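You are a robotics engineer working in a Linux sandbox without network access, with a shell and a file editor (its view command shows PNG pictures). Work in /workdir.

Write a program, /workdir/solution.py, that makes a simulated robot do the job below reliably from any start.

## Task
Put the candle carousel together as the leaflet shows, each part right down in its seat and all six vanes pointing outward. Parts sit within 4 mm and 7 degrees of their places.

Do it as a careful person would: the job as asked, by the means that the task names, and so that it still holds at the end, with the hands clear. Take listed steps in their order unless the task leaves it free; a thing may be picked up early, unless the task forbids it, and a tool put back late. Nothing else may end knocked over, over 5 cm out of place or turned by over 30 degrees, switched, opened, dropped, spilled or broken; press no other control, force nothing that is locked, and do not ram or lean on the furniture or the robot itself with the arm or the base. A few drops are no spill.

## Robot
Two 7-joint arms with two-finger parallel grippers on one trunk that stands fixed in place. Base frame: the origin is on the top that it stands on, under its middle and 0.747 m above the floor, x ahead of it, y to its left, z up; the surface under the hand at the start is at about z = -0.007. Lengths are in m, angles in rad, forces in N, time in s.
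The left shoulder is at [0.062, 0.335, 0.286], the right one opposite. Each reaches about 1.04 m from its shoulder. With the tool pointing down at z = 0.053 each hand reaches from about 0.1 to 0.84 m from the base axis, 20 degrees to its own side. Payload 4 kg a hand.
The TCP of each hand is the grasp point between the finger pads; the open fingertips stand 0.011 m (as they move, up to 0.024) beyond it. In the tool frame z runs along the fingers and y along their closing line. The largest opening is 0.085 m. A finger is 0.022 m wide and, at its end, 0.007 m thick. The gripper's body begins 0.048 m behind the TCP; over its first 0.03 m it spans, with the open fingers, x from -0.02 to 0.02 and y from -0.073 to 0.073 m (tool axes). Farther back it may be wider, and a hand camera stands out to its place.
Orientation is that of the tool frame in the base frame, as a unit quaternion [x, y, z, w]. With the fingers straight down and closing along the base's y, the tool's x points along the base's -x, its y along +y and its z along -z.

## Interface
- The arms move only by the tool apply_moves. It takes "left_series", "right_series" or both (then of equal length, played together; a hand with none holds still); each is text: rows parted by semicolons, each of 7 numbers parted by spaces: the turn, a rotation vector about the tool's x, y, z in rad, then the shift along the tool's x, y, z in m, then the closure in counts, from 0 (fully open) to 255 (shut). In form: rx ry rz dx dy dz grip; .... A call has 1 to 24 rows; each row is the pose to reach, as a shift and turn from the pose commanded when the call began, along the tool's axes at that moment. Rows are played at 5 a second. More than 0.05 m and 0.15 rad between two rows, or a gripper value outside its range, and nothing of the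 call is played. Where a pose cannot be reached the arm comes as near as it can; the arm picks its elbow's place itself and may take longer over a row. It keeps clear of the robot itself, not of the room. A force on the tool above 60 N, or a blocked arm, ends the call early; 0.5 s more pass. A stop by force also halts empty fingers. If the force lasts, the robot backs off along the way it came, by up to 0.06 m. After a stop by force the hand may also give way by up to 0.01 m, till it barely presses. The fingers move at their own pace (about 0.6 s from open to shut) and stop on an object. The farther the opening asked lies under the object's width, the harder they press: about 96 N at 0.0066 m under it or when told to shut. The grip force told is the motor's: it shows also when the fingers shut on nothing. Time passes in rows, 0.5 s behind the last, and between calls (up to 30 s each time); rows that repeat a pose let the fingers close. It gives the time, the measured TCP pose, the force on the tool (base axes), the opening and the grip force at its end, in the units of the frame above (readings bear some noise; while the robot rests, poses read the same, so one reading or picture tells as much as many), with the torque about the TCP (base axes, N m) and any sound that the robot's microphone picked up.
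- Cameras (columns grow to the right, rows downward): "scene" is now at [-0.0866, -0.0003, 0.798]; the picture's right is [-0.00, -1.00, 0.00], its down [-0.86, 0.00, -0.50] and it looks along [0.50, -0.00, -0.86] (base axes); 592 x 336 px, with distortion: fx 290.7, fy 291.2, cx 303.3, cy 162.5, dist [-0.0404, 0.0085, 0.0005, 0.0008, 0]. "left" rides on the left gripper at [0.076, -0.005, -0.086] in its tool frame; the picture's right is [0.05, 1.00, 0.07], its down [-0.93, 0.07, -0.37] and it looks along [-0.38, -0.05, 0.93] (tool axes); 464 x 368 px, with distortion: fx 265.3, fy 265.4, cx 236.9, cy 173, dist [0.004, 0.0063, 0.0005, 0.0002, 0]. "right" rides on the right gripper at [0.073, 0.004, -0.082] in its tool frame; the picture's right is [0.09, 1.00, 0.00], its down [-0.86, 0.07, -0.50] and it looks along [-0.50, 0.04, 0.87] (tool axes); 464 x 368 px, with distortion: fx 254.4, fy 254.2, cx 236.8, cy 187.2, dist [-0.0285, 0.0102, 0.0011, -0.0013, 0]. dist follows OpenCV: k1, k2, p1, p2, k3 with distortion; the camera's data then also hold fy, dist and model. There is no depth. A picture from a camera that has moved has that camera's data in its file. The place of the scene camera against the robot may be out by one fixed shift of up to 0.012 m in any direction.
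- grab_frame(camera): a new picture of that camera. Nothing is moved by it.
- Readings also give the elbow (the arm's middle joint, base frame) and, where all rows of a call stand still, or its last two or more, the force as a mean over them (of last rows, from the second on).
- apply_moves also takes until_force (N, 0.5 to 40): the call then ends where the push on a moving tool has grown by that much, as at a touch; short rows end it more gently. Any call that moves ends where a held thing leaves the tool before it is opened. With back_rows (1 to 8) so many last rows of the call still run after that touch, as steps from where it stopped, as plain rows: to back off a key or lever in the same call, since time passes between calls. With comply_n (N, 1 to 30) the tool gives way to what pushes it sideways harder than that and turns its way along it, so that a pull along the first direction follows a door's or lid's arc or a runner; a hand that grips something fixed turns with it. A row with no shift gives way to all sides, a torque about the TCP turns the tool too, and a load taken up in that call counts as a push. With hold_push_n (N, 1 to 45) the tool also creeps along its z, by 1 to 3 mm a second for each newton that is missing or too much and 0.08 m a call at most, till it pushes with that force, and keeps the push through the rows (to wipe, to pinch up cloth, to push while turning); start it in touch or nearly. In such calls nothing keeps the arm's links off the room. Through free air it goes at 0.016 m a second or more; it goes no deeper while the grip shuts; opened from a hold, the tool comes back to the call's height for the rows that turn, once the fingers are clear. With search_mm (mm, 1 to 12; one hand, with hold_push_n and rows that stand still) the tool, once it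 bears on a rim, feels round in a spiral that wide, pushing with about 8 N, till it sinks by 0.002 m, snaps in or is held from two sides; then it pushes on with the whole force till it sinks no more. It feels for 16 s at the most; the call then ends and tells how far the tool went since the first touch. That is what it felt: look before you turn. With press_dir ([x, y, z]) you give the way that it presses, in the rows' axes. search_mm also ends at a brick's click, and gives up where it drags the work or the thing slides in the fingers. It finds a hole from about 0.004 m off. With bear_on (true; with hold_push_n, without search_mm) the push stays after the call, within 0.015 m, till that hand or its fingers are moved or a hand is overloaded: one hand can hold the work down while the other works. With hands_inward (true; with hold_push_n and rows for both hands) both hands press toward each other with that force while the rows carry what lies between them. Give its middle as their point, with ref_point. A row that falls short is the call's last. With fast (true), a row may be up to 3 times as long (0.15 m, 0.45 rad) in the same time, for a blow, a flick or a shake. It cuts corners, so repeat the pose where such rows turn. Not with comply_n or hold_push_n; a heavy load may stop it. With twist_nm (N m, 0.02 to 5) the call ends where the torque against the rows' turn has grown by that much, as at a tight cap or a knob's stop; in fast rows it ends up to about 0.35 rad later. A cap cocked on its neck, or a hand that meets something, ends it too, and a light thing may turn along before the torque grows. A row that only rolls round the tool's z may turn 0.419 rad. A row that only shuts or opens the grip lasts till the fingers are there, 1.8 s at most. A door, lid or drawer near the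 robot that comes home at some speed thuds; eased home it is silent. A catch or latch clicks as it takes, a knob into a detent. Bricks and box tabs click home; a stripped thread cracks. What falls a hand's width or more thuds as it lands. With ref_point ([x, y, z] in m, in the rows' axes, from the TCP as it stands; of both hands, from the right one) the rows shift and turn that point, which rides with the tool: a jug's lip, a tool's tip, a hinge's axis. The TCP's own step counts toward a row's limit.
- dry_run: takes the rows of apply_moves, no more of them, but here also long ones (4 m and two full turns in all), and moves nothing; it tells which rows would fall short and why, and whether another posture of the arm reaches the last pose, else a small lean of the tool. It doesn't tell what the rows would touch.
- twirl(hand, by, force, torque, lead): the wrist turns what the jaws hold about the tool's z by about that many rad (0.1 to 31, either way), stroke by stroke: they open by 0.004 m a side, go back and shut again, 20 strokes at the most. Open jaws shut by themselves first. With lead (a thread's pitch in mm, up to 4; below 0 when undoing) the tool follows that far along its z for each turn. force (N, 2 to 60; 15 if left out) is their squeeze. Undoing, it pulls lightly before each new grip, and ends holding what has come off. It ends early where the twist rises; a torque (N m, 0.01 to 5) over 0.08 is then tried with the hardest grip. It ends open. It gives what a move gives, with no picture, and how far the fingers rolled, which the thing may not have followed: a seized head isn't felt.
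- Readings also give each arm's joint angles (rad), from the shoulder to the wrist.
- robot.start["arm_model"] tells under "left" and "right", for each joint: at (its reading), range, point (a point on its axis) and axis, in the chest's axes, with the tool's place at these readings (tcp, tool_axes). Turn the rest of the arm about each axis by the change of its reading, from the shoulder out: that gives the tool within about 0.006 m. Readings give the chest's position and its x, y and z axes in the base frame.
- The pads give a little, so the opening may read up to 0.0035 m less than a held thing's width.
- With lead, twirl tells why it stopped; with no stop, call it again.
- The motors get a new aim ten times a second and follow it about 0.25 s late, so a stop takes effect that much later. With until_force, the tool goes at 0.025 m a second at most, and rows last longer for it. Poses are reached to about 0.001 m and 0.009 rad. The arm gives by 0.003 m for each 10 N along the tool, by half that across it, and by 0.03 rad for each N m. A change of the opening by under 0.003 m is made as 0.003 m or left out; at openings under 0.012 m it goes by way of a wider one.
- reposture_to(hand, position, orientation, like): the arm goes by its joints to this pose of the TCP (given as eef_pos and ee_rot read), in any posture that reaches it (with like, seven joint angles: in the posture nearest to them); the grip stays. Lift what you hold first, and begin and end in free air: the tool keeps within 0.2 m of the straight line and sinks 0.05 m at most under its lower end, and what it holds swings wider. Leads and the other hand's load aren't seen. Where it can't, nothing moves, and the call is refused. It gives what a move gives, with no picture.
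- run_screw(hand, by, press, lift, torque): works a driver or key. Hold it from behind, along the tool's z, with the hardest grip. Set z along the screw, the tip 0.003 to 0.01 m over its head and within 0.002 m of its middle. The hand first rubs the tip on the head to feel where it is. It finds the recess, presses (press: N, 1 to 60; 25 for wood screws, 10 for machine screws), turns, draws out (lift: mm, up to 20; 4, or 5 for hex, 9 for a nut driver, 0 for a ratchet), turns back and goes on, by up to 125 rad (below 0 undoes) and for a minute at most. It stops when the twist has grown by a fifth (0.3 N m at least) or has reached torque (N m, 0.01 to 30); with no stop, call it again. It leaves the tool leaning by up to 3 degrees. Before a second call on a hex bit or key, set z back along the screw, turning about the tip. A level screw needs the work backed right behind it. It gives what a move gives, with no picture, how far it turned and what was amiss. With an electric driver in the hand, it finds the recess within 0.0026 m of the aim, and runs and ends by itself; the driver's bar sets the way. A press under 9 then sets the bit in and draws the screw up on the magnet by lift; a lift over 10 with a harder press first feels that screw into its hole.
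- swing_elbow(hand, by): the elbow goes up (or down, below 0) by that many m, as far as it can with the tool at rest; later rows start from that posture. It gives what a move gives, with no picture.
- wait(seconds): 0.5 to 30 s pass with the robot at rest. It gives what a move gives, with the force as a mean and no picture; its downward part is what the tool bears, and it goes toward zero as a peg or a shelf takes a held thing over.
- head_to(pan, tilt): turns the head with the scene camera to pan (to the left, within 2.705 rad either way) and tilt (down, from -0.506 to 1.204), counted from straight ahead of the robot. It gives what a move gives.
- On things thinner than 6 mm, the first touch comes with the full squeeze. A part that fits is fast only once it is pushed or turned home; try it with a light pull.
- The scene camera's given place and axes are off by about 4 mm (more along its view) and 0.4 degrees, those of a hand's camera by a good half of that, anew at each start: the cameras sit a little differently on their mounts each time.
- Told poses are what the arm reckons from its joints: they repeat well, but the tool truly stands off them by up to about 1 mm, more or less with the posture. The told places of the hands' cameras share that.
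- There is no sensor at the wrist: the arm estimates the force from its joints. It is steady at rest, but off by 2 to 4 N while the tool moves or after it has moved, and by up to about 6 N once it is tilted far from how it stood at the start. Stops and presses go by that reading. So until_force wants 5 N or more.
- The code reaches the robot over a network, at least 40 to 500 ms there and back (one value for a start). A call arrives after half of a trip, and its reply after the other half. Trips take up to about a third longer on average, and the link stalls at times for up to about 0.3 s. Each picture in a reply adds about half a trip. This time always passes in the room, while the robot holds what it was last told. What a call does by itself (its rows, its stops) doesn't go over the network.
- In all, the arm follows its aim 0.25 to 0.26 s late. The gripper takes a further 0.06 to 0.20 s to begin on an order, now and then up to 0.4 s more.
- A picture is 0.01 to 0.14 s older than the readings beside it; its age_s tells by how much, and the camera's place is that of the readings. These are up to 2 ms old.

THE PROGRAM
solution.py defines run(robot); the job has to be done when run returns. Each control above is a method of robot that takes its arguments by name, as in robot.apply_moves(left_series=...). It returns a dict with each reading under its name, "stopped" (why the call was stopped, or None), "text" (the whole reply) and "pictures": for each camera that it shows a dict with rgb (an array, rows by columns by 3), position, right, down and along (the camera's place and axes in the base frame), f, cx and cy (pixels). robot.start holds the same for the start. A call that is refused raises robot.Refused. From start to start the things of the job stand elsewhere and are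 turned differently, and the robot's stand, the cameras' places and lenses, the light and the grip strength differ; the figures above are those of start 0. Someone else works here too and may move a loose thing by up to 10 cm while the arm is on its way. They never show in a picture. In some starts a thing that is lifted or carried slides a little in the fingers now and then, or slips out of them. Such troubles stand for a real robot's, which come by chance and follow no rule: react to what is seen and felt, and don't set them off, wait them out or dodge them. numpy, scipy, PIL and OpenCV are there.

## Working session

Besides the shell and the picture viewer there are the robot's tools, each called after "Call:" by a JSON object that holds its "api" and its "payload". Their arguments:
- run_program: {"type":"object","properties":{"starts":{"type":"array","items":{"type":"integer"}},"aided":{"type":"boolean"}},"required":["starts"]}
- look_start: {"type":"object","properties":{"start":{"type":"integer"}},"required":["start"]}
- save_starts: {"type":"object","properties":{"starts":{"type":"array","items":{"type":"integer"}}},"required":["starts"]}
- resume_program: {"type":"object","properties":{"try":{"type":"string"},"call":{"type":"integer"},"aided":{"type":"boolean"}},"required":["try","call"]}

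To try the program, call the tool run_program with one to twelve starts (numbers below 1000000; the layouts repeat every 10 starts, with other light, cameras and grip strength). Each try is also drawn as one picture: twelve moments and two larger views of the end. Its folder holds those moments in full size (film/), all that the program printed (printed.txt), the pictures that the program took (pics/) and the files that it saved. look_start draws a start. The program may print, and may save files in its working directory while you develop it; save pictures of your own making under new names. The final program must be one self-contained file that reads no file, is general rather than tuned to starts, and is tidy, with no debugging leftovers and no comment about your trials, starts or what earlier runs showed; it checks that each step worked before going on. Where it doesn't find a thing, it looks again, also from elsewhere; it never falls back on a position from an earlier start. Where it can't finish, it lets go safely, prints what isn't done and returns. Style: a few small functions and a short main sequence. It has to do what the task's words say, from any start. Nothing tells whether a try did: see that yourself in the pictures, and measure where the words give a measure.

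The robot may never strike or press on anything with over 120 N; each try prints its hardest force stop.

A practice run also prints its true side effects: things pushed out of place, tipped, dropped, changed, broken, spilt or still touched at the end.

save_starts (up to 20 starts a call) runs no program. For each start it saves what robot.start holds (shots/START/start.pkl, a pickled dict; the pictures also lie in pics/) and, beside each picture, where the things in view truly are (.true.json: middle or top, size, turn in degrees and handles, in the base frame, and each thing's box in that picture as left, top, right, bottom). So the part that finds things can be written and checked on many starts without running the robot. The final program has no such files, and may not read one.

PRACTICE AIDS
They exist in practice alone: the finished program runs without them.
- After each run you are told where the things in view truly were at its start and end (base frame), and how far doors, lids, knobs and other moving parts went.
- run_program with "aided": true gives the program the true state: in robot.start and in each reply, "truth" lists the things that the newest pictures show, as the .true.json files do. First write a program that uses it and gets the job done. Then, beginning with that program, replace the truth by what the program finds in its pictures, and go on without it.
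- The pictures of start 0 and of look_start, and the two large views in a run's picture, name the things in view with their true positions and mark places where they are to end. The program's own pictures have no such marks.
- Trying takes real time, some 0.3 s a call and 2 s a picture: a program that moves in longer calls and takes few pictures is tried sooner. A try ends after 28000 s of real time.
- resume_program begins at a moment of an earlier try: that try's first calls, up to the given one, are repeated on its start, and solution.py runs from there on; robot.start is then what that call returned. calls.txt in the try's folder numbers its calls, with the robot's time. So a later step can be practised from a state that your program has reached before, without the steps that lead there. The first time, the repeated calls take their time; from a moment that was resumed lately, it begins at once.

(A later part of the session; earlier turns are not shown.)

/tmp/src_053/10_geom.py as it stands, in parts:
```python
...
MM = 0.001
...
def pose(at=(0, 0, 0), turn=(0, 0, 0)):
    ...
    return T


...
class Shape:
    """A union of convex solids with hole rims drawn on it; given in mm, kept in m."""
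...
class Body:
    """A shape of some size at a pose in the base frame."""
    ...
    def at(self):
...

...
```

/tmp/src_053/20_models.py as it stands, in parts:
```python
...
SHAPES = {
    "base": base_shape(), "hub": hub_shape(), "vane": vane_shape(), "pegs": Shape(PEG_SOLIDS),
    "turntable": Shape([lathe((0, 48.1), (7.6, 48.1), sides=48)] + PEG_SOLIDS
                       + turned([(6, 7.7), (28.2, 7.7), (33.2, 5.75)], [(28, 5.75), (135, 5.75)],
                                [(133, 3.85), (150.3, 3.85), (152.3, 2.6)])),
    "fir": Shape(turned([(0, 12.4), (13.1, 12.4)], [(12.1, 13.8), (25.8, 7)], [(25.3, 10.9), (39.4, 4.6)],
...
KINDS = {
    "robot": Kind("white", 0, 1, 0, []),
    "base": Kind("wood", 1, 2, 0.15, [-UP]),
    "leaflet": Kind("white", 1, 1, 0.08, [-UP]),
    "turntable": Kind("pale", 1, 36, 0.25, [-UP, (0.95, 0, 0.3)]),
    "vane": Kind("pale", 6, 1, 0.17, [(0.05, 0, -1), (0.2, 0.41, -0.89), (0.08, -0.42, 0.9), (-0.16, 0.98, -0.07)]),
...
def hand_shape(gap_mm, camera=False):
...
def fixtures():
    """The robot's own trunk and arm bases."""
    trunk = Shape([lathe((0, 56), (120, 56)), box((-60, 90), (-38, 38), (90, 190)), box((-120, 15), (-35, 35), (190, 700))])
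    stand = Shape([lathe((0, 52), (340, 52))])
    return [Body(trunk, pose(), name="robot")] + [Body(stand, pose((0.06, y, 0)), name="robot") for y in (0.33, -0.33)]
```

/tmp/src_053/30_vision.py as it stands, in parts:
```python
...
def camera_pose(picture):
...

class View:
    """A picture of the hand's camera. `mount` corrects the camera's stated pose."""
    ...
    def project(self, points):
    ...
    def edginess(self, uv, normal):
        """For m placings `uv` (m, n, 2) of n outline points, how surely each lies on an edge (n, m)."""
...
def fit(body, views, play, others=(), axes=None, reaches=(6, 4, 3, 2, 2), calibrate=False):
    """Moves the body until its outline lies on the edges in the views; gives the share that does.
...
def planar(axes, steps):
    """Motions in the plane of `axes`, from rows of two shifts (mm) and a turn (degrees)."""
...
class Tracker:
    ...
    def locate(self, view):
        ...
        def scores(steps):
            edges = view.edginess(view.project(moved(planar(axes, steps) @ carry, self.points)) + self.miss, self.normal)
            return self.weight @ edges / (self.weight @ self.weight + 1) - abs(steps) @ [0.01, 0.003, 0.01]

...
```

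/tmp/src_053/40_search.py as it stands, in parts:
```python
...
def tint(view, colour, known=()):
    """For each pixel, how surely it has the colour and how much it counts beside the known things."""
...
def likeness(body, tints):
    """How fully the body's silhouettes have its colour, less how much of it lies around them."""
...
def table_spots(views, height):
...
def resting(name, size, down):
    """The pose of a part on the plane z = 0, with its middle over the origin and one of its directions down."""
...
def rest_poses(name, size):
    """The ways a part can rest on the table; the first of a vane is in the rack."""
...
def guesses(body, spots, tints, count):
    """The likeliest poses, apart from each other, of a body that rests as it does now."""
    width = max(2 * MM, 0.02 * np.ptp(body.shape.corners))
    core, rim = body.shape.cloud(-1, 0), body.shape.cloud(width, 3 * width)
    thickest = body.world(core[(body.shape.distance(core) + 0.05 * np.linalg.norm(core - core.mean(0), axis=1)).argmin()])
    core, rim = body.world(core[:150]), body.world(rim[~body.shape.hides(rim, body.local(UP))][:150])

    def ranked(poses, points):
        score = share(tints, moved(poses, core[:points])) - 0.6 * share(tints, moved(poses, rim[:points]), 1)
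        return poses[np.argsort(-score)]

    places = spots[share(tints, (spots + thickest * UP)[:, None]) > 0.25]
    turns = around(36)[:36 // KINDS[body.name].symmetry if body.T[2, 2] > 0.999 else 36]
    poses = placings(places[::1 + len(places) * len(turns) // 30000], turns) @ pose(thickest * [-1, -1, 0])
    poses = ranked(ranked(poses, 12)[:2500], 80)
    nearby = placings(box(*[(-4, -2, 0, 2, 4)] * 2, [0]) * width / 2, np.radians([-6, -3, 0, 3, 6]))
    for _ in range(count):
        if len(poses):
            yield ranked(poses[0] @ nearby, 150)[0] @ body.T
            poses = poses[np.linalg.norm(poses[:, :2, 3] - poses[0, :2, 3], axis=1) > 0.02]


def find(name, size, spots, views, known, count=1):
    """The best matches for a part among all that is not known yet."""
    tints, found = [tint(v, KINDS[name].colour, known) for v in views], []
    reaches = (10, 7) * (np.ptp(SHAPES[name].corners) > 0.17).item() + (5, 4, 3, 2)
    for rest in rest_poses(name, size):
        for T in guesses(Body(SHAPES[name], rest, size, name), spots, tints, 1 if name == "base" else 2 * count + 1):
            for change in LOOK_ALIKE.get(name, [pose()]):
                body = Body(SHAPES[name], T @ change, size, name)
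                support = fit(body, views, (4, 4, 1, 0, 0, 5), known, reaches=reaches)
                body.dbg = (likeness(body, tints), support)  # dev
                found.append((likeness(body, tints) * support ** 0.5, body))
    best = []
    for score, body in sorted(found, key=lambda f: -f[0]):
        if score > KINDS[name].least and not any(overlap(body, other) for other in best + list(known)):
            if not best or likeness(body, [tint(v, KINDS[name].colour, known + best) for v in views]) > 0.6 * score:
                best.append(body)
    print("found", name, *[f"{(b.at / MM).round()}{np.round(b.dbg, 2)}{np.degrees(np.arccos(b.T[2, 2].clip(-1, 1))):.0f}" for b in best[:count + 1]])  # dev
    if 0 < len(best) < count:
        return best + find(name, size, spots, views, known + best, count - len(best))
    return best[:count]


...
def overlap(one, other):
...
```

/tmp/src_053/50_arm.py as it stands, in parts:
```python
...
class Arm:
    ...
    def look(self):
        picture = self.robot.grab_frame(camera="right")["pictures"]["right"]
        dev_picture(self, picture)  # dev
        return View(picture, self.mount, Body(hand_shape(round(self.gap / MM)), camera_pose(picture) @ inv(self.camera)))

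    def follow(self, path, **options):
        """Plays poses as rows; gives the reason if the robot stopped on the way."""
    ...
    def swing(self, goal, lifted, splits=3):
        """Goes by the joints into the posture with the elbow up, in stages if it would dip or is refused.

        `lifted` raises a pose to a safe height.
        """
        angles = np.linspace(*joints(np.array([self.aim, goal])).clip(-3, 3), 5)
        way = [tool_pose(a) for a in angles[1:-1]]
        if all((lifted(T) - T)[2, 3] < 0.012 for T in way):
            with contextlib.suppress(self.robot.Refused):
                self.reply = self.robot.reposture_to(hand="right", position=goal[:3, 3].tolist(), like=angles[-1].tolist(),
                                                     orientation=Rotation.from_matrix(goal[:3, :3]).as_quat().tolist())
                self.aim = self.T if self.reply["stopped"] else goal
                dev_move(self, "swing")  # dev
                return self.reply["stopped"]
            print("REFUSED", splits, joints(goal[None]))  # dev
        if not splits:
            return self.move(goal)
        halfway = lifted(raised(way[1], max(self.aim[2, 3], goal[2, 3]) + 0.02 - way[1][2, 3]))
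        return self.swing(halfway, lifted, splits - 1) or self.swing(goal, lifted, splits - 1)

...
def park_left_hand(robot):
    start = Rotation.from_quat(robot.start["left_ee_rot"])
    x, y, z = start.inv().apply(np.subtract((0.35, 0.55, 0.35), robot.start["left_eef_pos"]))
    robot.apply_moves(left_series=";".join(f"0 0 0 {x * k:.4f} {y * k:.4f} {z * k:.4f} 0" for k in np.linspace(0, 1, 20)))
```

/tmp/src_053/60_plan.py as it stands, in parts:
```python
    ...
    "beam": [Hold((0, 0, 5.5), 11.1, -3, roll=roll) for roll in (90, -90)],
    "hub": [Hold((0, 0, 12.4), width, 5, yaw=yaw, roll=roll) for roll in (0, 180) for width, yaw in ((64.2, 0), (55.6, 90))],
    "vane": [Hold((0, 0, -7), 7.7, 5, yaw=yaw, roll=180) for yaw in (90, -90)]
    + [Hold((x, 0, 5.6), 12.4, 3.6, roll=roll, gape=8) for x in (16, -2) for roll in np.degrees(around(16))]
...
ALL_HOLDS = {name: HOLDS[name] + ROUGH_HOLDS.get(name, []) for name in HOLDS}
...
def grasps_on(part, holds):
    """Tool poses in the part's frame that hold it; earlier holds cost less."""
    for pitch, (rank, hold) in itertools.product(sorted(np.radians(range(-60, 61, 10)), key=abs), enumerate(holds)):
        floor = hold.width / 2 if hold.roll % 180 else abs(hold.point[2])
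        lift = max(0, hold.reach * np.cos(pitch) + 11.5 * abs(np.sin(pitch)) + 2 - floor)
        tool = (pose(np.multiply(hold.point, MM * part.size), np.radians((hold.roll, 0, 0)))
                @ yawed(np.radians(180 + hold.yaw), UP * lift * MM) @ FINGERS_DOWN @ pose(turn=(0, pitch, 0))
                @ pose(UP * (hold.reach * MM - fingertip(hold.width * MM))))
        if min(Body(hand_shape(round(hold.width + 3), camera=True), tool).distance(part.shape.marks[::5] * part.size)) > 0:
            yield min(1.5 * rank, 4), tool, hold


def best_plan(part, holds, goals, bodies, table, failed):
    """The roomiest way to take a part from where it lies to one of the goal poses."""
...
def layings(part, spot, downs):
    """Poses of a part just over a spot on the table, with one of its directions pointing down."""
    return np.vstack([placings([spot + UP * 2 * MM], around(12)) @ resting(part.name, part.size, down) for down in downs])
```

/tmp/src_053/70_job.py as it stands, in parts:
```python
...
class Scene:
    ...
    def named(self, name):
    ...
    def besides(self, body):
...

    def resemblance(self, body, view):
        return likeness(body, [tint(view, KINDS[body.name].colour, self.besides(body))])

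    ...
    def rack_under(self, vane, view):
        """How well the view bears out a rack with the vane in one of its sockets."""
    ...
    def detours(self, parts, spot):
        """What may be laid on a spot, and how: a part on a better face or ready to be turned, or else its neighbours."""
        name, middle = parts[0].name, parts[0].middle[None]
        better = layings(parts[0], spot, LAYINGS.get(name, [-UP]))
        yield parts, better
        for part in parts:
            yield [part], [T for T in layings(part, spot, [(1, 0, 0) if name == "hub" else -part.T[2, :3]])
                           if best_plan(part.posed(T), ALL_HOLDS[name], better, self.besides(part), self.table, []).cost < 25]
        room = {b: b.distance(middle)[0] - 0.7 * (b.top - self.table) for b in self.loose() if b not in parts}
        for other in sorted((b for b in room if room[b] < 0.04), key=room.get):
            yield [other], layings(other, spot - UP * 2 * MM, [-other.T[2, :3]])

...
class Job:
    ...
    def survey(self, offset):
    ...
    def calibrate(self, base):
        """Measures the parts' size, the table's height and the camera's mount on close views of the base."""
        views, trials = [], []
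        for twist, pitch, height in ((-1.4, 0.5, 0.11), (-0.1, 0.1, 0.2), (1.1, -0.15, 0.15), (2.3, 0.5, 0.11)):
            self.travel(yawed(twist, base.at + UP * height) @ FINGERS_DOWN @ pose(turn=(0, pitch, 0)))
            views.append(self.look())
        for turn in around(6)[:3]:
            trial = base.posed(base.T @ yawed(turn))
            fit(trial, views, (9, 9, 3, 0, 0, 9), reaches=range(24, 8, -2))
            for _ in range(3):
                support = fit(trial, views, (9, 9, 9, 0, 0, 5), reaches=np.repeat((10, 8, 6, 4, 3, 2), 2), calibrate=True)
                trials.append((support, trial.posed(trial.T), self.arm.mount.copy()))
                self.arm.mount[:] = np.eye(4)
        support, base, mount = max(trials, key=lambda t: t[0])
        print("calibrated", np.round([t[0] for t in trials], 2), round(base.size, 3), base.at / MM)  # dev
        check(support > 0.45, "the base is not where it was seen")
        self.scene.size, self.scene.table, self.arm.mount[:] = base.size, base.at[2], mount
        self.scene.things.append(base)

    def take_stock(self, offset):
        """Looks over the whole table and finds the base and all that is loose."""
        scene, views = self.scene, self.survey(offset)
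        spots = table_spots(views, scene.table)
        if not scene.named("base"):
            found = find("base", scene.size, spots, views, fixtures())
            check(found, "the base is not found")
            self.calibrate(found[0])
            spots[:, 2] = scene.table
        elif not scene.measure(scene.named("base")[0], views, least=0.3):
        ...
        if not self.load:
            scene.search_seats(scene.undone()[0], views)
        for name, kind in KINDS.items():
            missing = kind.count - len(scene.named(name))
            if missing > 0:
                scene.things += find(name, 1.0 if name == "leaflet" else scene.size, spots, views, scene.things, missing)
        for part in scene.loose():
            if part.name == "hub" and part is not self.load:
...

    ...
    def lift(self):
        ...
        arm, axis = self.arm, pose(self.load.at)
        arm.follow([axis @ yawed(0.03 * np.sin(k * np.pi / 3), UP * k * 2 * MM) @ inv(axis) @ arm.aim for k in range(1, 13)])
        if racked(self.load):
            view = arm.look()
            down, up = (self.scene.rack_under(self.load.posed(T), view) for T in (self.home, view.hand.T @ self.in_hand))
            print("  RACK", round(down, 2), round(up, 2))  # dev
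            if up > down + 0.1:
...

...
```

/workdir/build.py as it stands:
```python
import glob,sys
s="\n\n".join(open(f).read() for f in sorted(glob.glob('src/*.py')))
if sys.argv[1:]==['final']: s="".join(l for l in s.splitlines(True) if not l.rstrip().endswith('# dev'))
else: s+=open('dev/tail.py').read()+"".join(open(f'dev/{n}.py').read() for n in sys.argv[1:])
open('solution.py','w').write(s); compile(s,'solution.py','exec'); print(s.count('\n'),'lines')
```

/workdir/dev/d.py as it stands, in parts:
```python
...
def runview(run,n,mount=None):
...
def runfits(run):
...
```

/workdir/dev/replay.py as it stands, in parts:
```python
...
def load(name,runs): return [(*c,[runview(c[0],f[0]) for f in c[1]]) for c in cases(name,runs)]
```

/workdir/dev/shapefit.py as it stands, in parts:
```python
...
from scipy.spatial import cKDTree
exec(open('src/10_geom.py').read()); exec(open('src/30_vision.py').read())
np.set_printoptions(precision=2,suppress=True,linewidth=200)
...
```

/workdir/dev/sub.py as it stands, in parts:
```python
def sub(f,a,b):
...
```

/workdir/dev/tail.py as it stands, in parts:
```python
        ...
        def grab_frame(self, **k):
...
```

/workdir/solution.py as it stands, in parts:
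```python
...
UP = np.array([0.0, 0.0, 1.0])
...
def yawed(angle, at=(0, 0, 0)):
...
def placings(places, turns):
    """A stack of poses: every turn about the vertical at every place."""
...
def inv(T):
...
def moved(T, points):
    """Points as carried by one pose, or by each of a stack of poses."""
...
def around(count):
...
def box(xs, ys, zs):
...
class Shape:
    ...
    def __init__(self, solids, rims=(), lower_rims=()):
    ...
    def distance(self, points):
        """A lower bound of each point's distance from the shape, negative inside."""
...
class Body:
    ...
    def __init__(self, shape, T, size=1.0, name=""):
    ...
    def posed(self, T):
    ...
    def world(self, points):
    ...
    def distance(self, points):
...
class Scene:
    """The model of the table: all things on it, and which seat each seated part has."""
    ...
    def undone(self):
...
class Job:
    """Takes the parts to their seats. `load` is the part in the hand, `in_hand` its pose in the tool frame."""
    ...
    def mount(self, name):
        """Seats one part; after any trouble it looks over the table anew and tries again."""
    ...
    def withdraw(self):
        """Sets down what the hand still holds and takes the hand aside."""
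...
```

View /workdir/v/s.png

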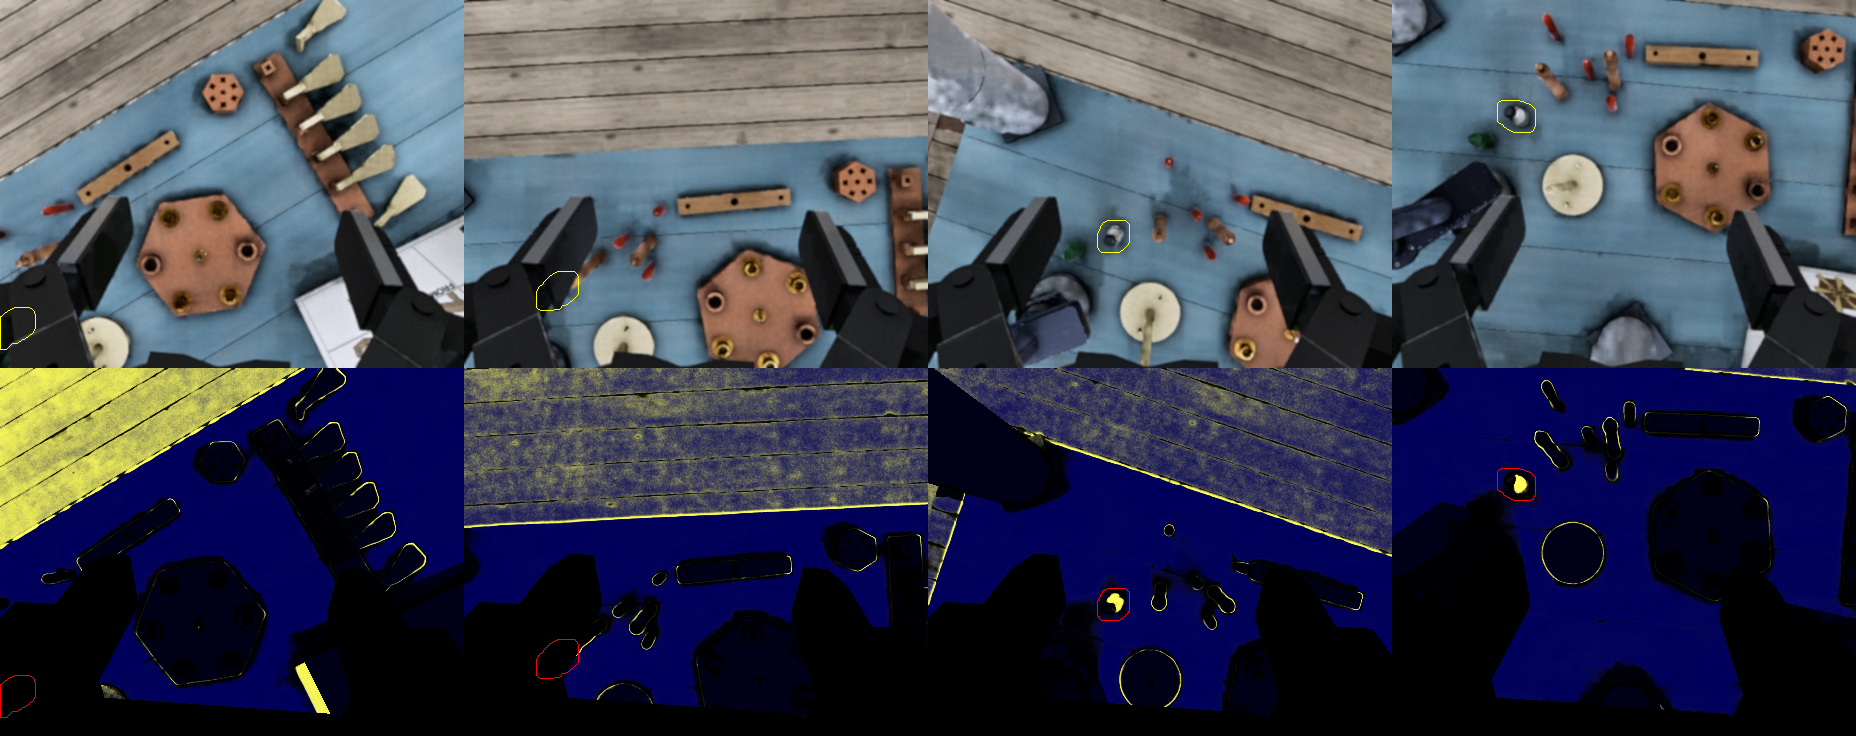

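Call:
{"api": "save_starts", "payload": {"starts": [300,301,302,303,304,306,307,308,309,310,311,313,318,319,320,321,323,324,326,327]}}

```text
shots/300: start.pkl, pics/000_scene.true.json, pics/000_right.true.json, pics/000_left.true.json
shots/301: start.pkl, pics/000_scene.true.json, pics/000_right.true.json, pics/000_left.true.json
shots/302: start.pkl, pics/000_scene.true.json, pics/000_right.true.json, pics/000_left.true.json
shots/303: start.pkl, pics/000_scene.true.json, pics/000_right.true.json, pics/000_left.true.json
shots/304: start.pkl, pics/000_scene.true.json, pics/000_right.true.json, pics/000_left.true.json
shots/306: start.pkl, pics/000_scene.true.json, pics/000_right.true.json, pics/000_left.true.json
shots/307: start.pkl, pics/000_scene.true.json, pics/000_right.true.json, pics/000_left.true.json
shots/308: start.pkl, pics/000_scene.true.json, pics/000_right.true.json, pics/000_left.true.json
shots/309: start.pkl, pics/000_scene.true.json, pics/000_right.true.json, pics/000_left.true.json
shots/310: start.pkl, pics/000_scene.true.json, pics/000_right.true.json, pics/000_left.true.json
shots/311: start.pkl, pics/000_scene.true.json, pics/000_right.true.json, pics/000_left.true.json
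shots/313: start.pkl, pics/000_scene.true.json, pics/000_right.true.json, pics/000_left.true.json
shots/318: start.pkl, pics/000_scene.true.json, pics/000_right.true.json, pics/000_left.true.json
shots/319: start.pkl, pics/000_scene.true.json, pics/000_right.true.json, pics/000_left.true.json
shots/320: start.pkl, pics/000_scene.true.json, pics/000_right.true.json, pics/000_left.true.json
shots/321: start.pkl, pics/000_scene.true.json, pics/000_right.true.json, pics/000_left.true.json
shots/323: start.pkl, pics/000_scene.true.json, pics/000_right.true.json, pics/000_left.true.json
shots/324: start.pkl, pics/000_scene.true.json, pics/000_right.true.json, pics/000_left.true.json
shots/326: start.pkl, pics/000_scene.true.json, pics/000_right.true.json, pics/000_left.true.json
shots/327: start.pkl, pics/000_scene.true.json, pics/000_right.true.json, pics/000_left.true.json
```

Call:
{"api": "save_starts", "payload": {"starts": [328,329,210,211,212,213,214,215,216,217,218,219]}}

```text
shots/328: start.pkl, pics/000_scene.true.json, pics/000_right.true.json, pics/000_left.true.json
shots/329: start.pkl, pics/000_scene.true.json, pics/000_right.true.json, pics/000_left.true.json
shots/210: start.pkl, pics/000_scene.true.json, pics/000_right.true.json, pics/000_left.true.json
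shots/211: start.pkl, pics/000_scene.true.json, pics/000_right.true.json, pics/000_left.true.json
shots/212: start.pkl, pics/000_scene.true.json, pics/000_right.true.json, pics/000_left.true.json
shots/213: start.pkl, pics/000_scene.true.json, pics/000_right.true.json, pics/000_left.true.json
shots/214: start.pkl, pics/000_scene.true.json, pics/000_right.true.json, pics/000_left.true.json
shots/215: start.pkl, pics/000_scene.true.json, pics/000_right.true.json, pics/000_left.true.json
shots/216: start.pkl, pics/000_scene.true.json, pics/000_right.true.json, pics/000_left.true.json
shots/217: start.pkl, pics/000_scene.true.json, pics/000_right.true.json, pics/000_left.true.json
shots/218: start.pkl, pics/000_scene.true.json, pics/000_right.true.json, pics/000_left.true.json
shots/219: start.pkl, pics/000_scene.true.json, pics/000_right.true.json, pics/000_left.true.json
```

```bash
cd /workdir && export OMP_NUM_THREADS=1 OPENBLAS_NUM_THREADS=1 && grep -n -A3 '"snowman":' src/20_models.py | head -12; grep -n -A45 '^class Shape' src/10_geom.py; cat > dev/first.py <<'E'
# what the first survey of a final-build run finds
exec(open('dev/d.py').read())
import io,subprocess
run=sys.argv[1]
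if not os.path.exists(f'runs/{run}/fits.pkl'): subprocess.run(['python','dev/conv.py',run],capture_output=True)
_,_,_,T,size,_=[f for f in runfits(run) if f[2]=='base'][0][:6]
things=fixtures()+[Body(SHAPES['base'],T,size,'base')]
views=[runview(run,k) for k in range(1,8)]
spots=table_spots(views,T[2,3]); miss=[]
with contextlib.redirect_stdout(io.StringIO()):
    for name,kind in KINDS.items():
        if name not in ('base','robot'):
            f=find(name,1.0 if name=='leaflet' else size,spots,views,things,kind.count); things+=f; miss+=[name]*(kind.count-len(f))
pickle.dump([(b.name,b.T,b.size) for b in things if b.name!='robot'],open(f'runs/{run}/first.pkl','wb'))
print(run,'missing',miss,flush=True)
E
ls runs | grep -E '^(037|038|049|053|056)_' | grep -v 053_start322 > /tmp/rl; wc -l /tmp/rl; (cat /tmp/rl | xargs -P2 -n1 python dev/first.py > /tmp/first.log 2>&1 &) ; sleep 540; cat /tmp/first.log | paste - - -
```

```text
41:    "snowman": Shape(turned([(0, 12.7), (12.6, 12.7)],
42-                            [(12.1, 4.1), (15.7, 8.9), (20.7, 11.7), (26.8, 11.7), (31.8, 8.9), (35.4, 4.1)],
43-                            [(34.3, 4.1), (38.4, 7.7), (41.9, 8.4), (47.5, 6.4)],
44-                            [(47, 9.3), (48.5, 9.3)], [(47.5, 5.9), (57.3, 5.9)])),
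--
70:    "snowman": Kind("white", 1, 36, 0.18, [-UP, (1, 0, 0.06)]),
71-}
72-
73-
114:class Shape:
115-    """A union of convex solids with hole rims drawn on it; given in mm, kept in m."""
116-
117-    def __init__(self, solids, rims=(), lower_rims=()):
118-        self.solids = [np.asarray(s) * MM for s in solids]
119-        self.corners = np.vstack(self.solids)
120-        hulls = [ConvexHull(s) for s in self.solids]
121-        planes = [np.unique(h.equations.round(7), axis=0) for h in hulls]
122-        self.planes = np.vstack(planes)
123-        self.firsts = np.cumsum([0] + [len(p) for p in planes[:-1]])
124-        edges = [(*np.delete(h.points[h.simplices[i]], k, 0), h.equations[i, :3], h.equations[j, :3])
125-                 for h in hulls for (i, k), j in np.ndenumerate(h.neighbors)
126-                 if i < j and h.equations[i, :3] @ h.equations[j, :3] < 0.9999]
127-        for loops, face in ((rims, UP), (lower_rims, -UP)):
128-            edges += [(a * MM, b * MM, face, face) for r in loops for a, b in zip(r, np.roll(r, 1, 0))]
129-        marks = []
130-        for a, b, one, other in edges:
131-            count = max(1, round(np.linalg.norm(b - a) / (1.5 * MM)))
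132-            marks += [(a + (b - a) * (k + 0.5) / count, unit(b - a), one, other) for k in range(count)]
133-        self.marks, self.along, self.one, self.other = np.array(marks).transpose(1, 0, 2)
134-        bend = (self.one * self.other).sum(1)
135-        self.sharp = (bend < 0.5) | (bend > 0.99999)
136-
137-    @functools.lru_cache(None)
138-    def cloud(self, near, far):
139-        """Points spread over the layer between two distances from the surface."""
140-        points = np.random.default_rng(0).uniform(self.corners.min(0) - far, self.corners.max(0) + far, (8000, 3))
141-        distance = self.distance(points)
142-        return points[(near < distance) & (distance < far)][:600]
143-
144-    @functools.lru_cache(None)
145-    def skin(self, spacing):
146-        """Points all over the surface."""
147-        points = []
148-        for a, b, c in (solid[face] for solid in self.solids for face in ConvexHull(solid).simplices):
149-            n = 1 + int(np.linalg.norm([b - a, c - b, a - c], axis=1).max() / spacing)
150-            points += [a + (i * (b - a) + j * (c - a)) / n for i in range(n + 1) for j in range(n + 1 - i)]
151-        apart = np.unique(np.round(np.array(points) / spacing), axis=0, return_index=True)[1]
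152-        return np.vstack([self.corners, np.array(points)[apart]])
153-
154-    def distance(self, points):
155-        """A lower bound of each point's distance from the shape, negative inside."""
156-        d = points @ self.planes[:, :3].T + self.planes[:, 3]
157-        return np.maximum.reduceat(d, self.firsts, axis=1).min(1)
158-
159-    def hides(self, points, eye):
40 /tmp/rl
037_start211 missing []	037_start210 missing []	037_start212 missing []
037_start213 missing []	037_start215 missing []	037_start214 missing []
037_start216 missing []	037_start217 missing []	037_start218 missing []
037_start219 missing []	Traceback (most recent call last):	  File "/workdir/dev/first.py", line 6, in <module>
    _,_,_,T,size,_=[f for f in runfits(run) if f[2]=='base'][0][:6]	                               ~~~~~~~^^^^^	  File "<string>", line 20, in runfits
FileNotFoundError: [Errno 2] No such file or directory: 'runs/038_start301/fits.pkl'	038_start300 missing []	038_start302 missing []
038_start303 missing []	038_start304 missing []	038_start305 missing []
038_start306 missing []	038_start307 missing []	038_start308 missing []
038_start309 missing []	049_start310 missing []	049_start311 missing []
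049_start312 missing []		
```

```bash
cd /workdir && export OMP_NUM_THREADS=1 OPENBLAS_NUM_THREADS=1 && cat runs/038_start301/printed.txt; while pgrep -f dev/first.py >/dev/null; do sleep 5; done; grep missing /tmp/first.log | grep -v '\[\]'; grep -c missing /tmp/first.log
cat > dev/snow.py <<'E'
exec(open('dev/d.py').read())
import json
for run in sys.argv[1:]:
    if not os.path.exists(f'runs/{run}/first.pkl'): continue
    things=fixtures()+[Body(SHAPES[n],T,s,n) for n,T,s in pickle.load(open(f'runs/{run}/first.pkl','rb')) if n!='snowman']
    size=things[3].size; views=[runview(run,k) for k in range(1,8)]
    spots=table_spots(views,things[3].at[2]); tints=[tint(v,'white',things) for v in views]
    G=[T for rest in rest_poses('snowman',size) for T in guesses(Body(SHAPES['snowman'],rest,size,'snowman'),spots,tints,3)]
    H=[T for rest in rest_poses('snowman',size) for T in guesses(Body(Shape([s/MM for s in SHAPES['snowman'].solids[:3]]),rest,size,'snowman'),spots,tints,3)]
    def go(Ts,reaches):
        out=[]
        for T in Ts:
            b=Body(SHAPES['snowman'],T,size,'snowman'); s=fit(b,views,(4,4,1,0,0,5),things,reaches=reaches)
            if not any(overlap(b,o) for o in things): out.append((likeness(b,tints)*s**.5,b))
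        return sorted(out,key=lambda o:-o[0])
    R=(5,4,3,2)
    res=[go(G,R),go(H,R),go(G,(9,8,7,6)+R),go([pose(d*MM)@T for T in G for d in np.array([(0,0,0),(7,0,0),(-7,0,0),(0,7,0),(0,-7,0)])],R)]
    ref=max((r[0] for r in res),key=lambda o:o[0])[1]
    print(run[-3:],' | '.join('%.2f %2.0fmm%s f%.2f'%(r[0][0],np.linalg.norm(r[0][1].at-ref.at)*1e3,'L' if r[0][1].T[2,2]<.9 else ' ',max([0]+[s for s,b in r if np.linalg.norm(b.at-ref.at)>.05])) for r in res),flush=True)
E
```

```text
turntable: the base is not where it was seen
053_start325 missing ['snowman']
39
```

```bash
cd /workdir && export OMP_NUM_THREADS=1 OPENBLAS_NUM_THREADS=1 && cat /tmp/rl | timeout 560 xargs -P2 -n20 python dev/snow.py 2>&1 | sort
```

```text
210 0.51  0mm  f0.04 | 0.51  0mm  f0.05 | 0.52  0mm  f0.05 | 0.51  0mm  f0.05
211 0.51  0mm  f0.10 | 0.48  1mm  f0.09 | 0.50  0mm  f0.11 | 0.51  0mm  f0.11
212 0.40  0mm  f0.16 | 0.41  0mm  f0.18 | 0.40  0mm  f0.22 | 0.40  0mm  f0.22
213 0.49  0mm  f0.04 | 0.49  0mm  f0.01 | 0.49  0mm  f0.04 | 0.49  0mm  f0.04
214 0.46  0mm  f0.00 | 0.45  0mm  f0.02 | 0.46  0mm  f0.00 | 0.46  0mm  f0.02
215 0.41  3mm  f0.09 | 0.44  2mm  f0.10 | 0.51  0mm  f0.10 | 0.51  0mm  f0.09
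216 0.49  1mm  f0.15 | 0.47  2mm  f0.12 | 0.49  0mm  f0.19 | 0.49  1mm  f0.20
217 0.50  0mm  f0.10 | 0.50  0mm  f0.08 | 0.50  0mm  f0.12 | 0.50  0mm  f0.10
218 0.40  1mm  f0.12 | 0.35  2mm  f0.12 | 0.42  0mm  f0.14 | 0.40  1mm  f0.15
219 0.44  0mm  f0.09 | 0.44  0mm  f0.05 | 0.44  0mm  f0.11 | 0.44  0mm  f0.11
300 0.46  0mm  f0.11 | 0.46  0mm  f0.11 | 0.46  0mm  f0.09 | 0.46  0mm  f0.11
302 0.53  0mm  f0.13 | 0.53  0mm  f0.08 | 0.53  0mm  f0.14 | 0.53  0mm  f0.13
303 0.50  0mm  f0.03 | 0.49  0mm  f0.01 | 0.50  0mm  f0.05 | 0.50  0mm  f0.04
304 0.57  0mm  f0.10 | 0.58  0mm  f0.15 | 0.58  0mm  f0.12 | 0.57  0mm  f0.12
305 0.46  0mm  f0.05 | 0.46  0mm  f0.04 | 0.46  0mm  f0.04 | 0.46  0mm  f0.05
306 0.54  0mm  f0.11 | 0.54  0mm  f0.09 | 0.54  0mm  f0.12 | 0.54  0mm  f0.12
307 0.52  0mm  f0.09 | 0.52  0mm  f0.11 | 0.52  0mm  f0.10 | 0.52  0mm  f0.09
308 0.48  0mm  f0.06 | 0.49  0mm  f0.02 | 0.49  0mm  f0.06 | 0.48  0mm  f0.06
309 0.49  0mm  f0.12 | 0.49  0mm  f0.03 | 0.49  0mm  f0.12 | 0.49  0mm  f0.12
310 0.48  0mm  f0.12 | 0.48  0mm  f0.08 | 0.48  0mm  f0.12 | 0.48  0mm  f0.14
311 0.50  0mm  f0.20 | 0.50  0mm  f0.14 | 0.50  0mm  f0.21 | 0.50  0mm  f0.21
312 0.53  0mm  f0.07 | 0.53  0mm  f0.06 | 0.53  0mm  f0.07 | 0.53  0mm  f0.07
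313 0.49  0mm  f0.06 | 0.47  0mm  f0.07 | 0.49  0mm  f0.07 | 0.49  0mm  f0.07
314 0.46  0mm  f0.13 | 0.46  0mm  f0.11 | 0.47  0mm  f0.11 | 0.46  0mm  f0.13
315 0.34  2mm  f0.03 | 0.27  4mm  f0.04 | 0.41  0mm  f0.03 | 0.40  0mm  f0.03
316 0.44  0mm  f0.06 | 0.44  0mm  f0.03 | 0.44  0mm  f0.07 | 0.44  0mm  f0.07
317 0.36  2mm  f0.13 | 0.40  1mm  f0.14 | 0.40  0mm  f0.13 | 0.40  1mm  f0.14
318 0.46  0mm  f0.07 | 0.45  0mm  f0.07 | 0.46  0mm  f0.07 | 0.46  0mm  f0.07
319 0.50  0mm  f0.06 | 0.50  0mm  f0.09 | 0.50  0mm  f0.07 | 0.50  0mm  f0.07
320 0.42  0mm  f0.06 | 0.43  0mm  f0.07 | 0.43  0mm  f0.07 | 0.42  0mm  f0.06
321 0.49  0mm  f0.17 | 0.49  0mm  f0.12 | 0.49  0mm  f0.16 | 0.49  0mm  f0.18
322 0.55  0mm  f0.06 | 0.55  0mm  f0.06 | 0.55  0mm  f0.06 | 0.55  0mm  f0.07
323 0.50  0mm  f0.03 | 0.50  0mm  f0.02 | 0.51  0mm  f0.03 | 0.50  0mm  f0.03
324 0.44  0mm  f0.02 | 0.26  5mm  f0.01 | 0.43  0mm  f0.02 | 0.44  0mm  f0.02
325 0.18  9mm  f0.08 | 0.15 19mmL f0.08 | 0.32  2mm  f0.08 | 0.34  0mm  f0.10
326 0.49  0mm  f0.13 | 0.49  0mm  f0.13 | 0.50  0mm  f0.13 | 0.49  0mm  f0.13
327 0.44  0mm  f0.15 | 0.44  0mm  f0.13 | 0.44  0mm  f0.18 | 0.44  0mm  f0.17
328 0.47  0mm  f0.02 | 0.24  6mm  f0.01 | 0.47  0mm  f0.02 | 0.47  0mm  f0.02
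329 0.41  0mm  f0.06 | 0.41  0mm  f0.09 | 0.41  0mm  f0.07 | 0.41  0mm  f0.08
```

```bash
cd /workdir && export OMP_NUM_THREADS=1 OPENBLAS_NUM_THREADS=1 && cat dev/sub.py; grep -n '"robot": Kind' src/20_models.py; sed -n 190,197p src/30_vision.py; cat > /tmp/ed.py <<'E'
exec(open('dev/sub.py').read())
def rep(f,a,b):
    s=open(f).read(); assert s.count(a)==1,(f,a,s.count(a)); open(f,'w').write(s.replace(a,b))
rep('src/40_search.py','''    reaches = (10, 7) * (np.ptp(SHAPES[name].corners) > 0.17).item() + (5, 4, 3, 2)
''','''    # Colour places the long things and the black-hatted snowman only roughly.
    long = np.ptp(SHAPES[name].corners) > 0.17
    reaches = ((10, 7) if long else (9, 8, 7, 6) if name == "snowman" else ()) + (5, 4, 3, 2)
''')
rep('src/40_search.py','''    thickest = body.world(core[(body.shape.distance(core) + 0.05 * np.linalg.norm(core - core.mean(0), axis=1)).argmin()])
''','''    outward = body.shape.distance(core) + 0.05 * np.linalg.norm(core - core.mean(0), axis=1)
    thickest = body.world(core[outward.argmin()])
''')
rep('src/70_job.py','''        for name, kind in KINDS.items():
            missing = kind.count - len(scene.named(name))
            if missing > 0:
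                scene.things += find(name, 1.0 if name == "leaflet" else scene.size, spots, views, scene.things, missing)
''','''        if not scene.search_table(spots, views):
            views = self.survey((0, 0) if any(offset) else (-0.05, 0.05))
            scene.search_table(spots, views)
''')
rep('src/70_job.py','''    def resemblance(self, body, view):
''','''    def search_table(self, spots, views):
        """Looks for all that is not known yet; tells whether nothing is missing then."""
        for name, kind in KINDS.items():
            missing = kind.count - len(self.named(name))
            if missing > 0:
                self.things += find(name, 1.0 if name == "leaflet" else self.size, spots, views, self.things, missing)
        return all(len(self.named(name)) >= kind.count for name, kind in KINDS.items())

    def resemblance(self, body, view):
''')
rep('src/70_job.py','''"""What may be laid on a spot, and how: a part on a better face or ready to be turned, or else its neighbours."""''',
'''"""What may be laid on a spot, and how: a part on a better face or ready to be turned, or its neighbours."""''')
rep('src/70_job.py','''            yield [part], [T for T in layings(part, spot, [(1, 0, 0) if name == "hub" else -part.T[2, :3]])
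                           if best_plan(part.posed(T), ALL_HOLDS[name], better, self.besides(part), self.table, []).cost < 25]
''','''            others = self.besides(part)
            yield [part], [T for T in layings(part, spot, [(1, 0, 0) if name == "hub" else -part.T[2, :3]])
                           if best_plan(part.posed(T), ALL_HOLDS[name], better, others, self.table, []).cost < 25]
''')
rep('src/70_job.py','''                support = fit(trial, views, (9, 9, 9, 0, 0, 5), reaches=np.repeat((10, 8, 6, 4, 3, 2), 2), calibrate=True)
''','''                support = fit(trial, views, (9, 9, 9, 0, 0, 5), reaches=np.repeat((10, 8, 6, 4, 3, 2), 2),
                              calibrate=True)
''')
rep('src/70_job.py','''        arm.follow([axis @ yawed(0.03 * np.sin(k * np.pi / 3), UP * k * 2 * MM) @ inv(axis) @ arm.aim for k in range(1, 13)])
''','''        steps = [yawed(0.03 * np.sin(k * np.pi / 3), UP * k * 2 * MM) for k in range(1, 13)]
        arm.follow([axis @ step @ inv(axis) @ arm.aim for step in steps])
''')
rep('src/70_job.py','''            down, up = (self.scene.rack_under(self.load.posed(T), view) for T in (self.home, view.hand.T @ self.in_hand))
''','''            lifted = view.hand.T @ self.in_hand
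            down, up = (self.scene.rack_under(self.load.posed(T), view) for T in (self.home, lifted))
''')
rep('src/20_models.py','''box((-60, 90), (-38, 38), (90, 190)), box((-120, 15)''','''box((-60, 90), (-38, 38), (90, 190)),
                   box((-120, 15)''')
rep('src/30_vision.py','''            edges = view.edginess(view.project(moved(planar(axes, steps) @ carry, self.points)) + self.miss, self.normal)
''','''            pixels = view.project(moved(planar(axes, steps) @ carry, self.points)) + self.miss
            edges = view.edginess(pixels, self.normal)
''')
rep('src/50_arm.py','''        return View(picture, self.mount, Body(hand_shape(round(self.gap / MM)), camera_pose(picture) @ inv(self.camera)))
''','''        hand = Body(hand_shape(round(self.gap / MM)), camera_pose(picture) @ inv(self.camera))
        return View(picture, self.mount, hand)
''')
rep('src/50_arm.py','''                self.reply = self.robot.reposture_to(hand="right", position=goal[:3, 3].tolist(), like=angles[-1].tolist(),
                                                     orientation=Rotation.from_matrix(goal[:3, :3]).as_quat().tolist())
''','''                self.reply = self.robot.reposture_to(hand="right", position=goal[:3, 3].tolist(),
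                                                     orientation=Rotation.from_matrix(goal[:3, :3]).as_quat().tolist(),
                                                     like=angles[-1].tolist())
''')
rep('src/50_arm.py','''    robot.apply_moves(left_series=";".join(f"0 0 0 {x * k:.4f} {y * k:.4f} {z * k:.4f} 0" for k in np.linspace(0, 1, 20)))
''','''    rows = [f"0 0 0 {x * k:.4f} {y * k:.4f} {z * k:.4f} 0" for k in np.linspace(0, 1, 20)]
    robot.apply_moves(left_series=";".join(rows))
''')
rep('src/60_plan.py','''yaw=yaw, roll=roll) for roll in (0, 180) for width''','''yaw=yaw, roll=roll)
            for roll in (0, 180) for width''')
rep('src/60_plan.py','''        if min(Body(hand_shape(round(hold.width + 3), camera=True), tool).distance(part.shape.marks[::5] * part.size)) > 0:
''','''        hand = Body(hand_shape(round(hold.width + 3), camera=True), tool)
        if min(hand.distance(part.shape.marks[::5] * part.size)) > 0:
''')
rep('src/60_plan.py','''    return np.vstack([placings([spot + UP * 2 * MM], around(12)) @ resting(part.name, part.size, down) for down in downs])
''','''    turned_round = placings([spot + UP * 2 * MM], around(12))
    return np.vstack([turned_round @ resting(part.name, part.size, down) for down in downs])
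''')
E
python /tmp/ed.py && python build.py final && awk 'length>120' solution.py | wc -l; python -m pyflakes solution.py 2>&1 | head; diff <(cat /tmp/final_053.py) solution.py | grep -c '^[<>]'; python dev/first.py 053_start325; grep -n 'pixels' solution.py | head
```

```text
def sub(f,a,b):
    s=open(f).read(); assert s.count(a)==1,(f,a,s.count(a)); open(f,'w').write(s.replace(a,b))
59:    "robot": Kind("white", 0, 1, 0, []),
        axes, down = view.hand.T @ pose(UP * 0.012), -way_out(view.hand.T)
        axes[:3, :3] = np.c_[np.cross(down, side), down, side]

        def scores(steps):
            edges = view.edginess(view.project(moved(planar(axes, steps) @ carry, self.points)) + self.miss, self.normal)
            return self.weight @ edges / (self.weight @ self.weight + 1) - abs(steps) @ [0.01, 0.003, 0.01]

        slide = np.zeros(3)
1433 lines
0
python3.13: No module named pyflakes
62
053_start325 missing []
372:        """The pixels that a body takes up, with a border."""
380:        """A body's visible edge points, their normals in the picture and the pixels per metre."""
389:        """Strength of the edges across `normal` (n, 2) at the pixels `uv` (n, m, 2)."""
401:        """Distance in pixels from each point to the best edge along its normal, and its weight."""
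511:            pixels = view.project(moved(planar(axes, steps) @ carry, self.points)) + self.miss
512:            edges = view.edginess(pixels, self.normal)
```

```bash
cd /workdir && cp solution.py /tmp/final_060.py && rm -rf /tmp/src_060 && cp -r src /tmp/src_060 && cat >> solution.py <<'E'


def run(robot):
    plain, calls = Scene.search_table, []
    def forgetful(self, spots, views):
        ok = plain(self, spots, views); calls.append(ok)
        print("search", ok, [(b.at * 1e3).round() for b in self.named("snowman")])
        if len(calls) == 1:
            self.things = [b for b in self.things if b.name != "snowman"]
            return False
        return ok
    Scene.search_table = forgetful
    job = Job.__new__(Job)
    robot.start["pictures"] = robot.grab_frame(camera="right")["pictures"]
    job.__init__(robot)
    for name in job.scene.undone()[:3]:
        job.mount(name)
    job.withdraw()
E
```

```text
(no output)
```

Call:
{"api": "resume_program", "payload": {"try": "053_start325", "call": 1}}

```text
start 325: the program ran to its end; ended at 313 s after 129 calls; force stops 0; side effects: none; picture: runs/061_start325/film.png
truly, at the start (base frame, m): carousel base middle [0.34, -0.17, 0.013], turned 118.0 degrees; turntable middle [0.137, -0.064, 0.069], turned -52.0 degrees; toy fir middle [0.059, 0.078, 0.022], turned 149.0 degrees; toy snowman middle [0.129, 0.077, 0.021], turned 95.0 degrees; turned post middle [0.288, 0.035, 0.058], turned 159.0 degrees; turned post middle [0.207, 0.071, 0.058], turned 160.0 degrees; cross beam middle [0.432, -0.01, -0.002], turned -37.0 degrees; small candle middle [0.337, 0.062, 0.026], turned 162.0 degrees; small candle middle [0.263, 0.004, 0.026], turned 104.0 degrees; small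 candle middle [0.265, 0.066, 0.026], turned 173.0 degrees; small candle middle [0.254, 0.155, 0.026], turned 131.0 degrees; vane hub middle [0.598, -0.117, 0.005], turned -99.0 degrees; vane middle [0.763, -0.225, -0.001], turned -24.0 degrees; vane middle [0.663, -0.244, 0.014], turned -40.0 degrees; vane middle [0.628, -0.286, 0.014], turned -40.0 degrees; vane middle [0.593, -0.329, 0.014], turned -40.0 degrees
truly, at the end (base frame, m): carousel base middle [0.339, -0.17, 0.013], turned 118.0 degrees; turntable middle [0.339, -0.171, 0.09], turned 2.0 degrees; toy fir middle [0.34, -0.203, 0.051], turned 32.0 degrees; toy snowman middle [0.338, -0.139, 0.049], turned 90.0 degrees; turned post middle [0.288, 0.035, 0.058], turned 159.0 degrees; turned post middle [0.207, 0.071, 0.058], turned 160.0 degrees; cross beam middle [0.432, -0.01, -0.002], turned -37.0 degrees; small candle middle [0.337, 0.062, 0.026], turned 162.0 degrees; small candle middle [0.263, 0.004, 0.026], turned 104.0 degrees; small candle middle [0.265, 0.066, 0.026], turned 173.0 degrees; small candle middle [0.254, 0.155, 0.026], turned 131.0 degrees; vane hub middle [0.598, -0.117, 0.005], turned -99.0 degrees; vane middle [0.763, -0.225, -0.001], turned -24.0 degrees; vane middle [0.663, -0.244, 0.014], turned -40.0 degrees; vane middle [0.628, -0.286, 0.014], turned -40.0 degrees; vane middle [0.593, -0.329, 0.014], turned -40.0 degrees
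search True [array([130.,  77.,  -7.])]
search True [array([128.,  78.,  -7.])]
```

```bash
cd /workdir && python build.py final && md5sum solution.py /tmp/final_060.py
```

```text
1433 lines
f9c39e19f0e4ee3072af49d03b4f05ab  solution.py
f9c39e19f0e4ee3072af49d03b4f05ab  /tmp/final_060.py
```

```bash
cd /workdir && md5sum solution.py /tmp/final_060.py && grep -nE 'dev|dbg|truth|open\(|pickle' solution.py | head; grep -n 'print(' solution.py
```

```text
f9c39e19f0e4ee3072af49d03b4f05ab  solution.py
f9c39e19f0e4ee3072af49d03b4f05ab  /tmp/final_060.py
1412:                print(f"{name}: {trouble}")
1432:        print(f"Stopped: {trouble}. Not in place: {', '.join(job.scene.undone())}.")
```

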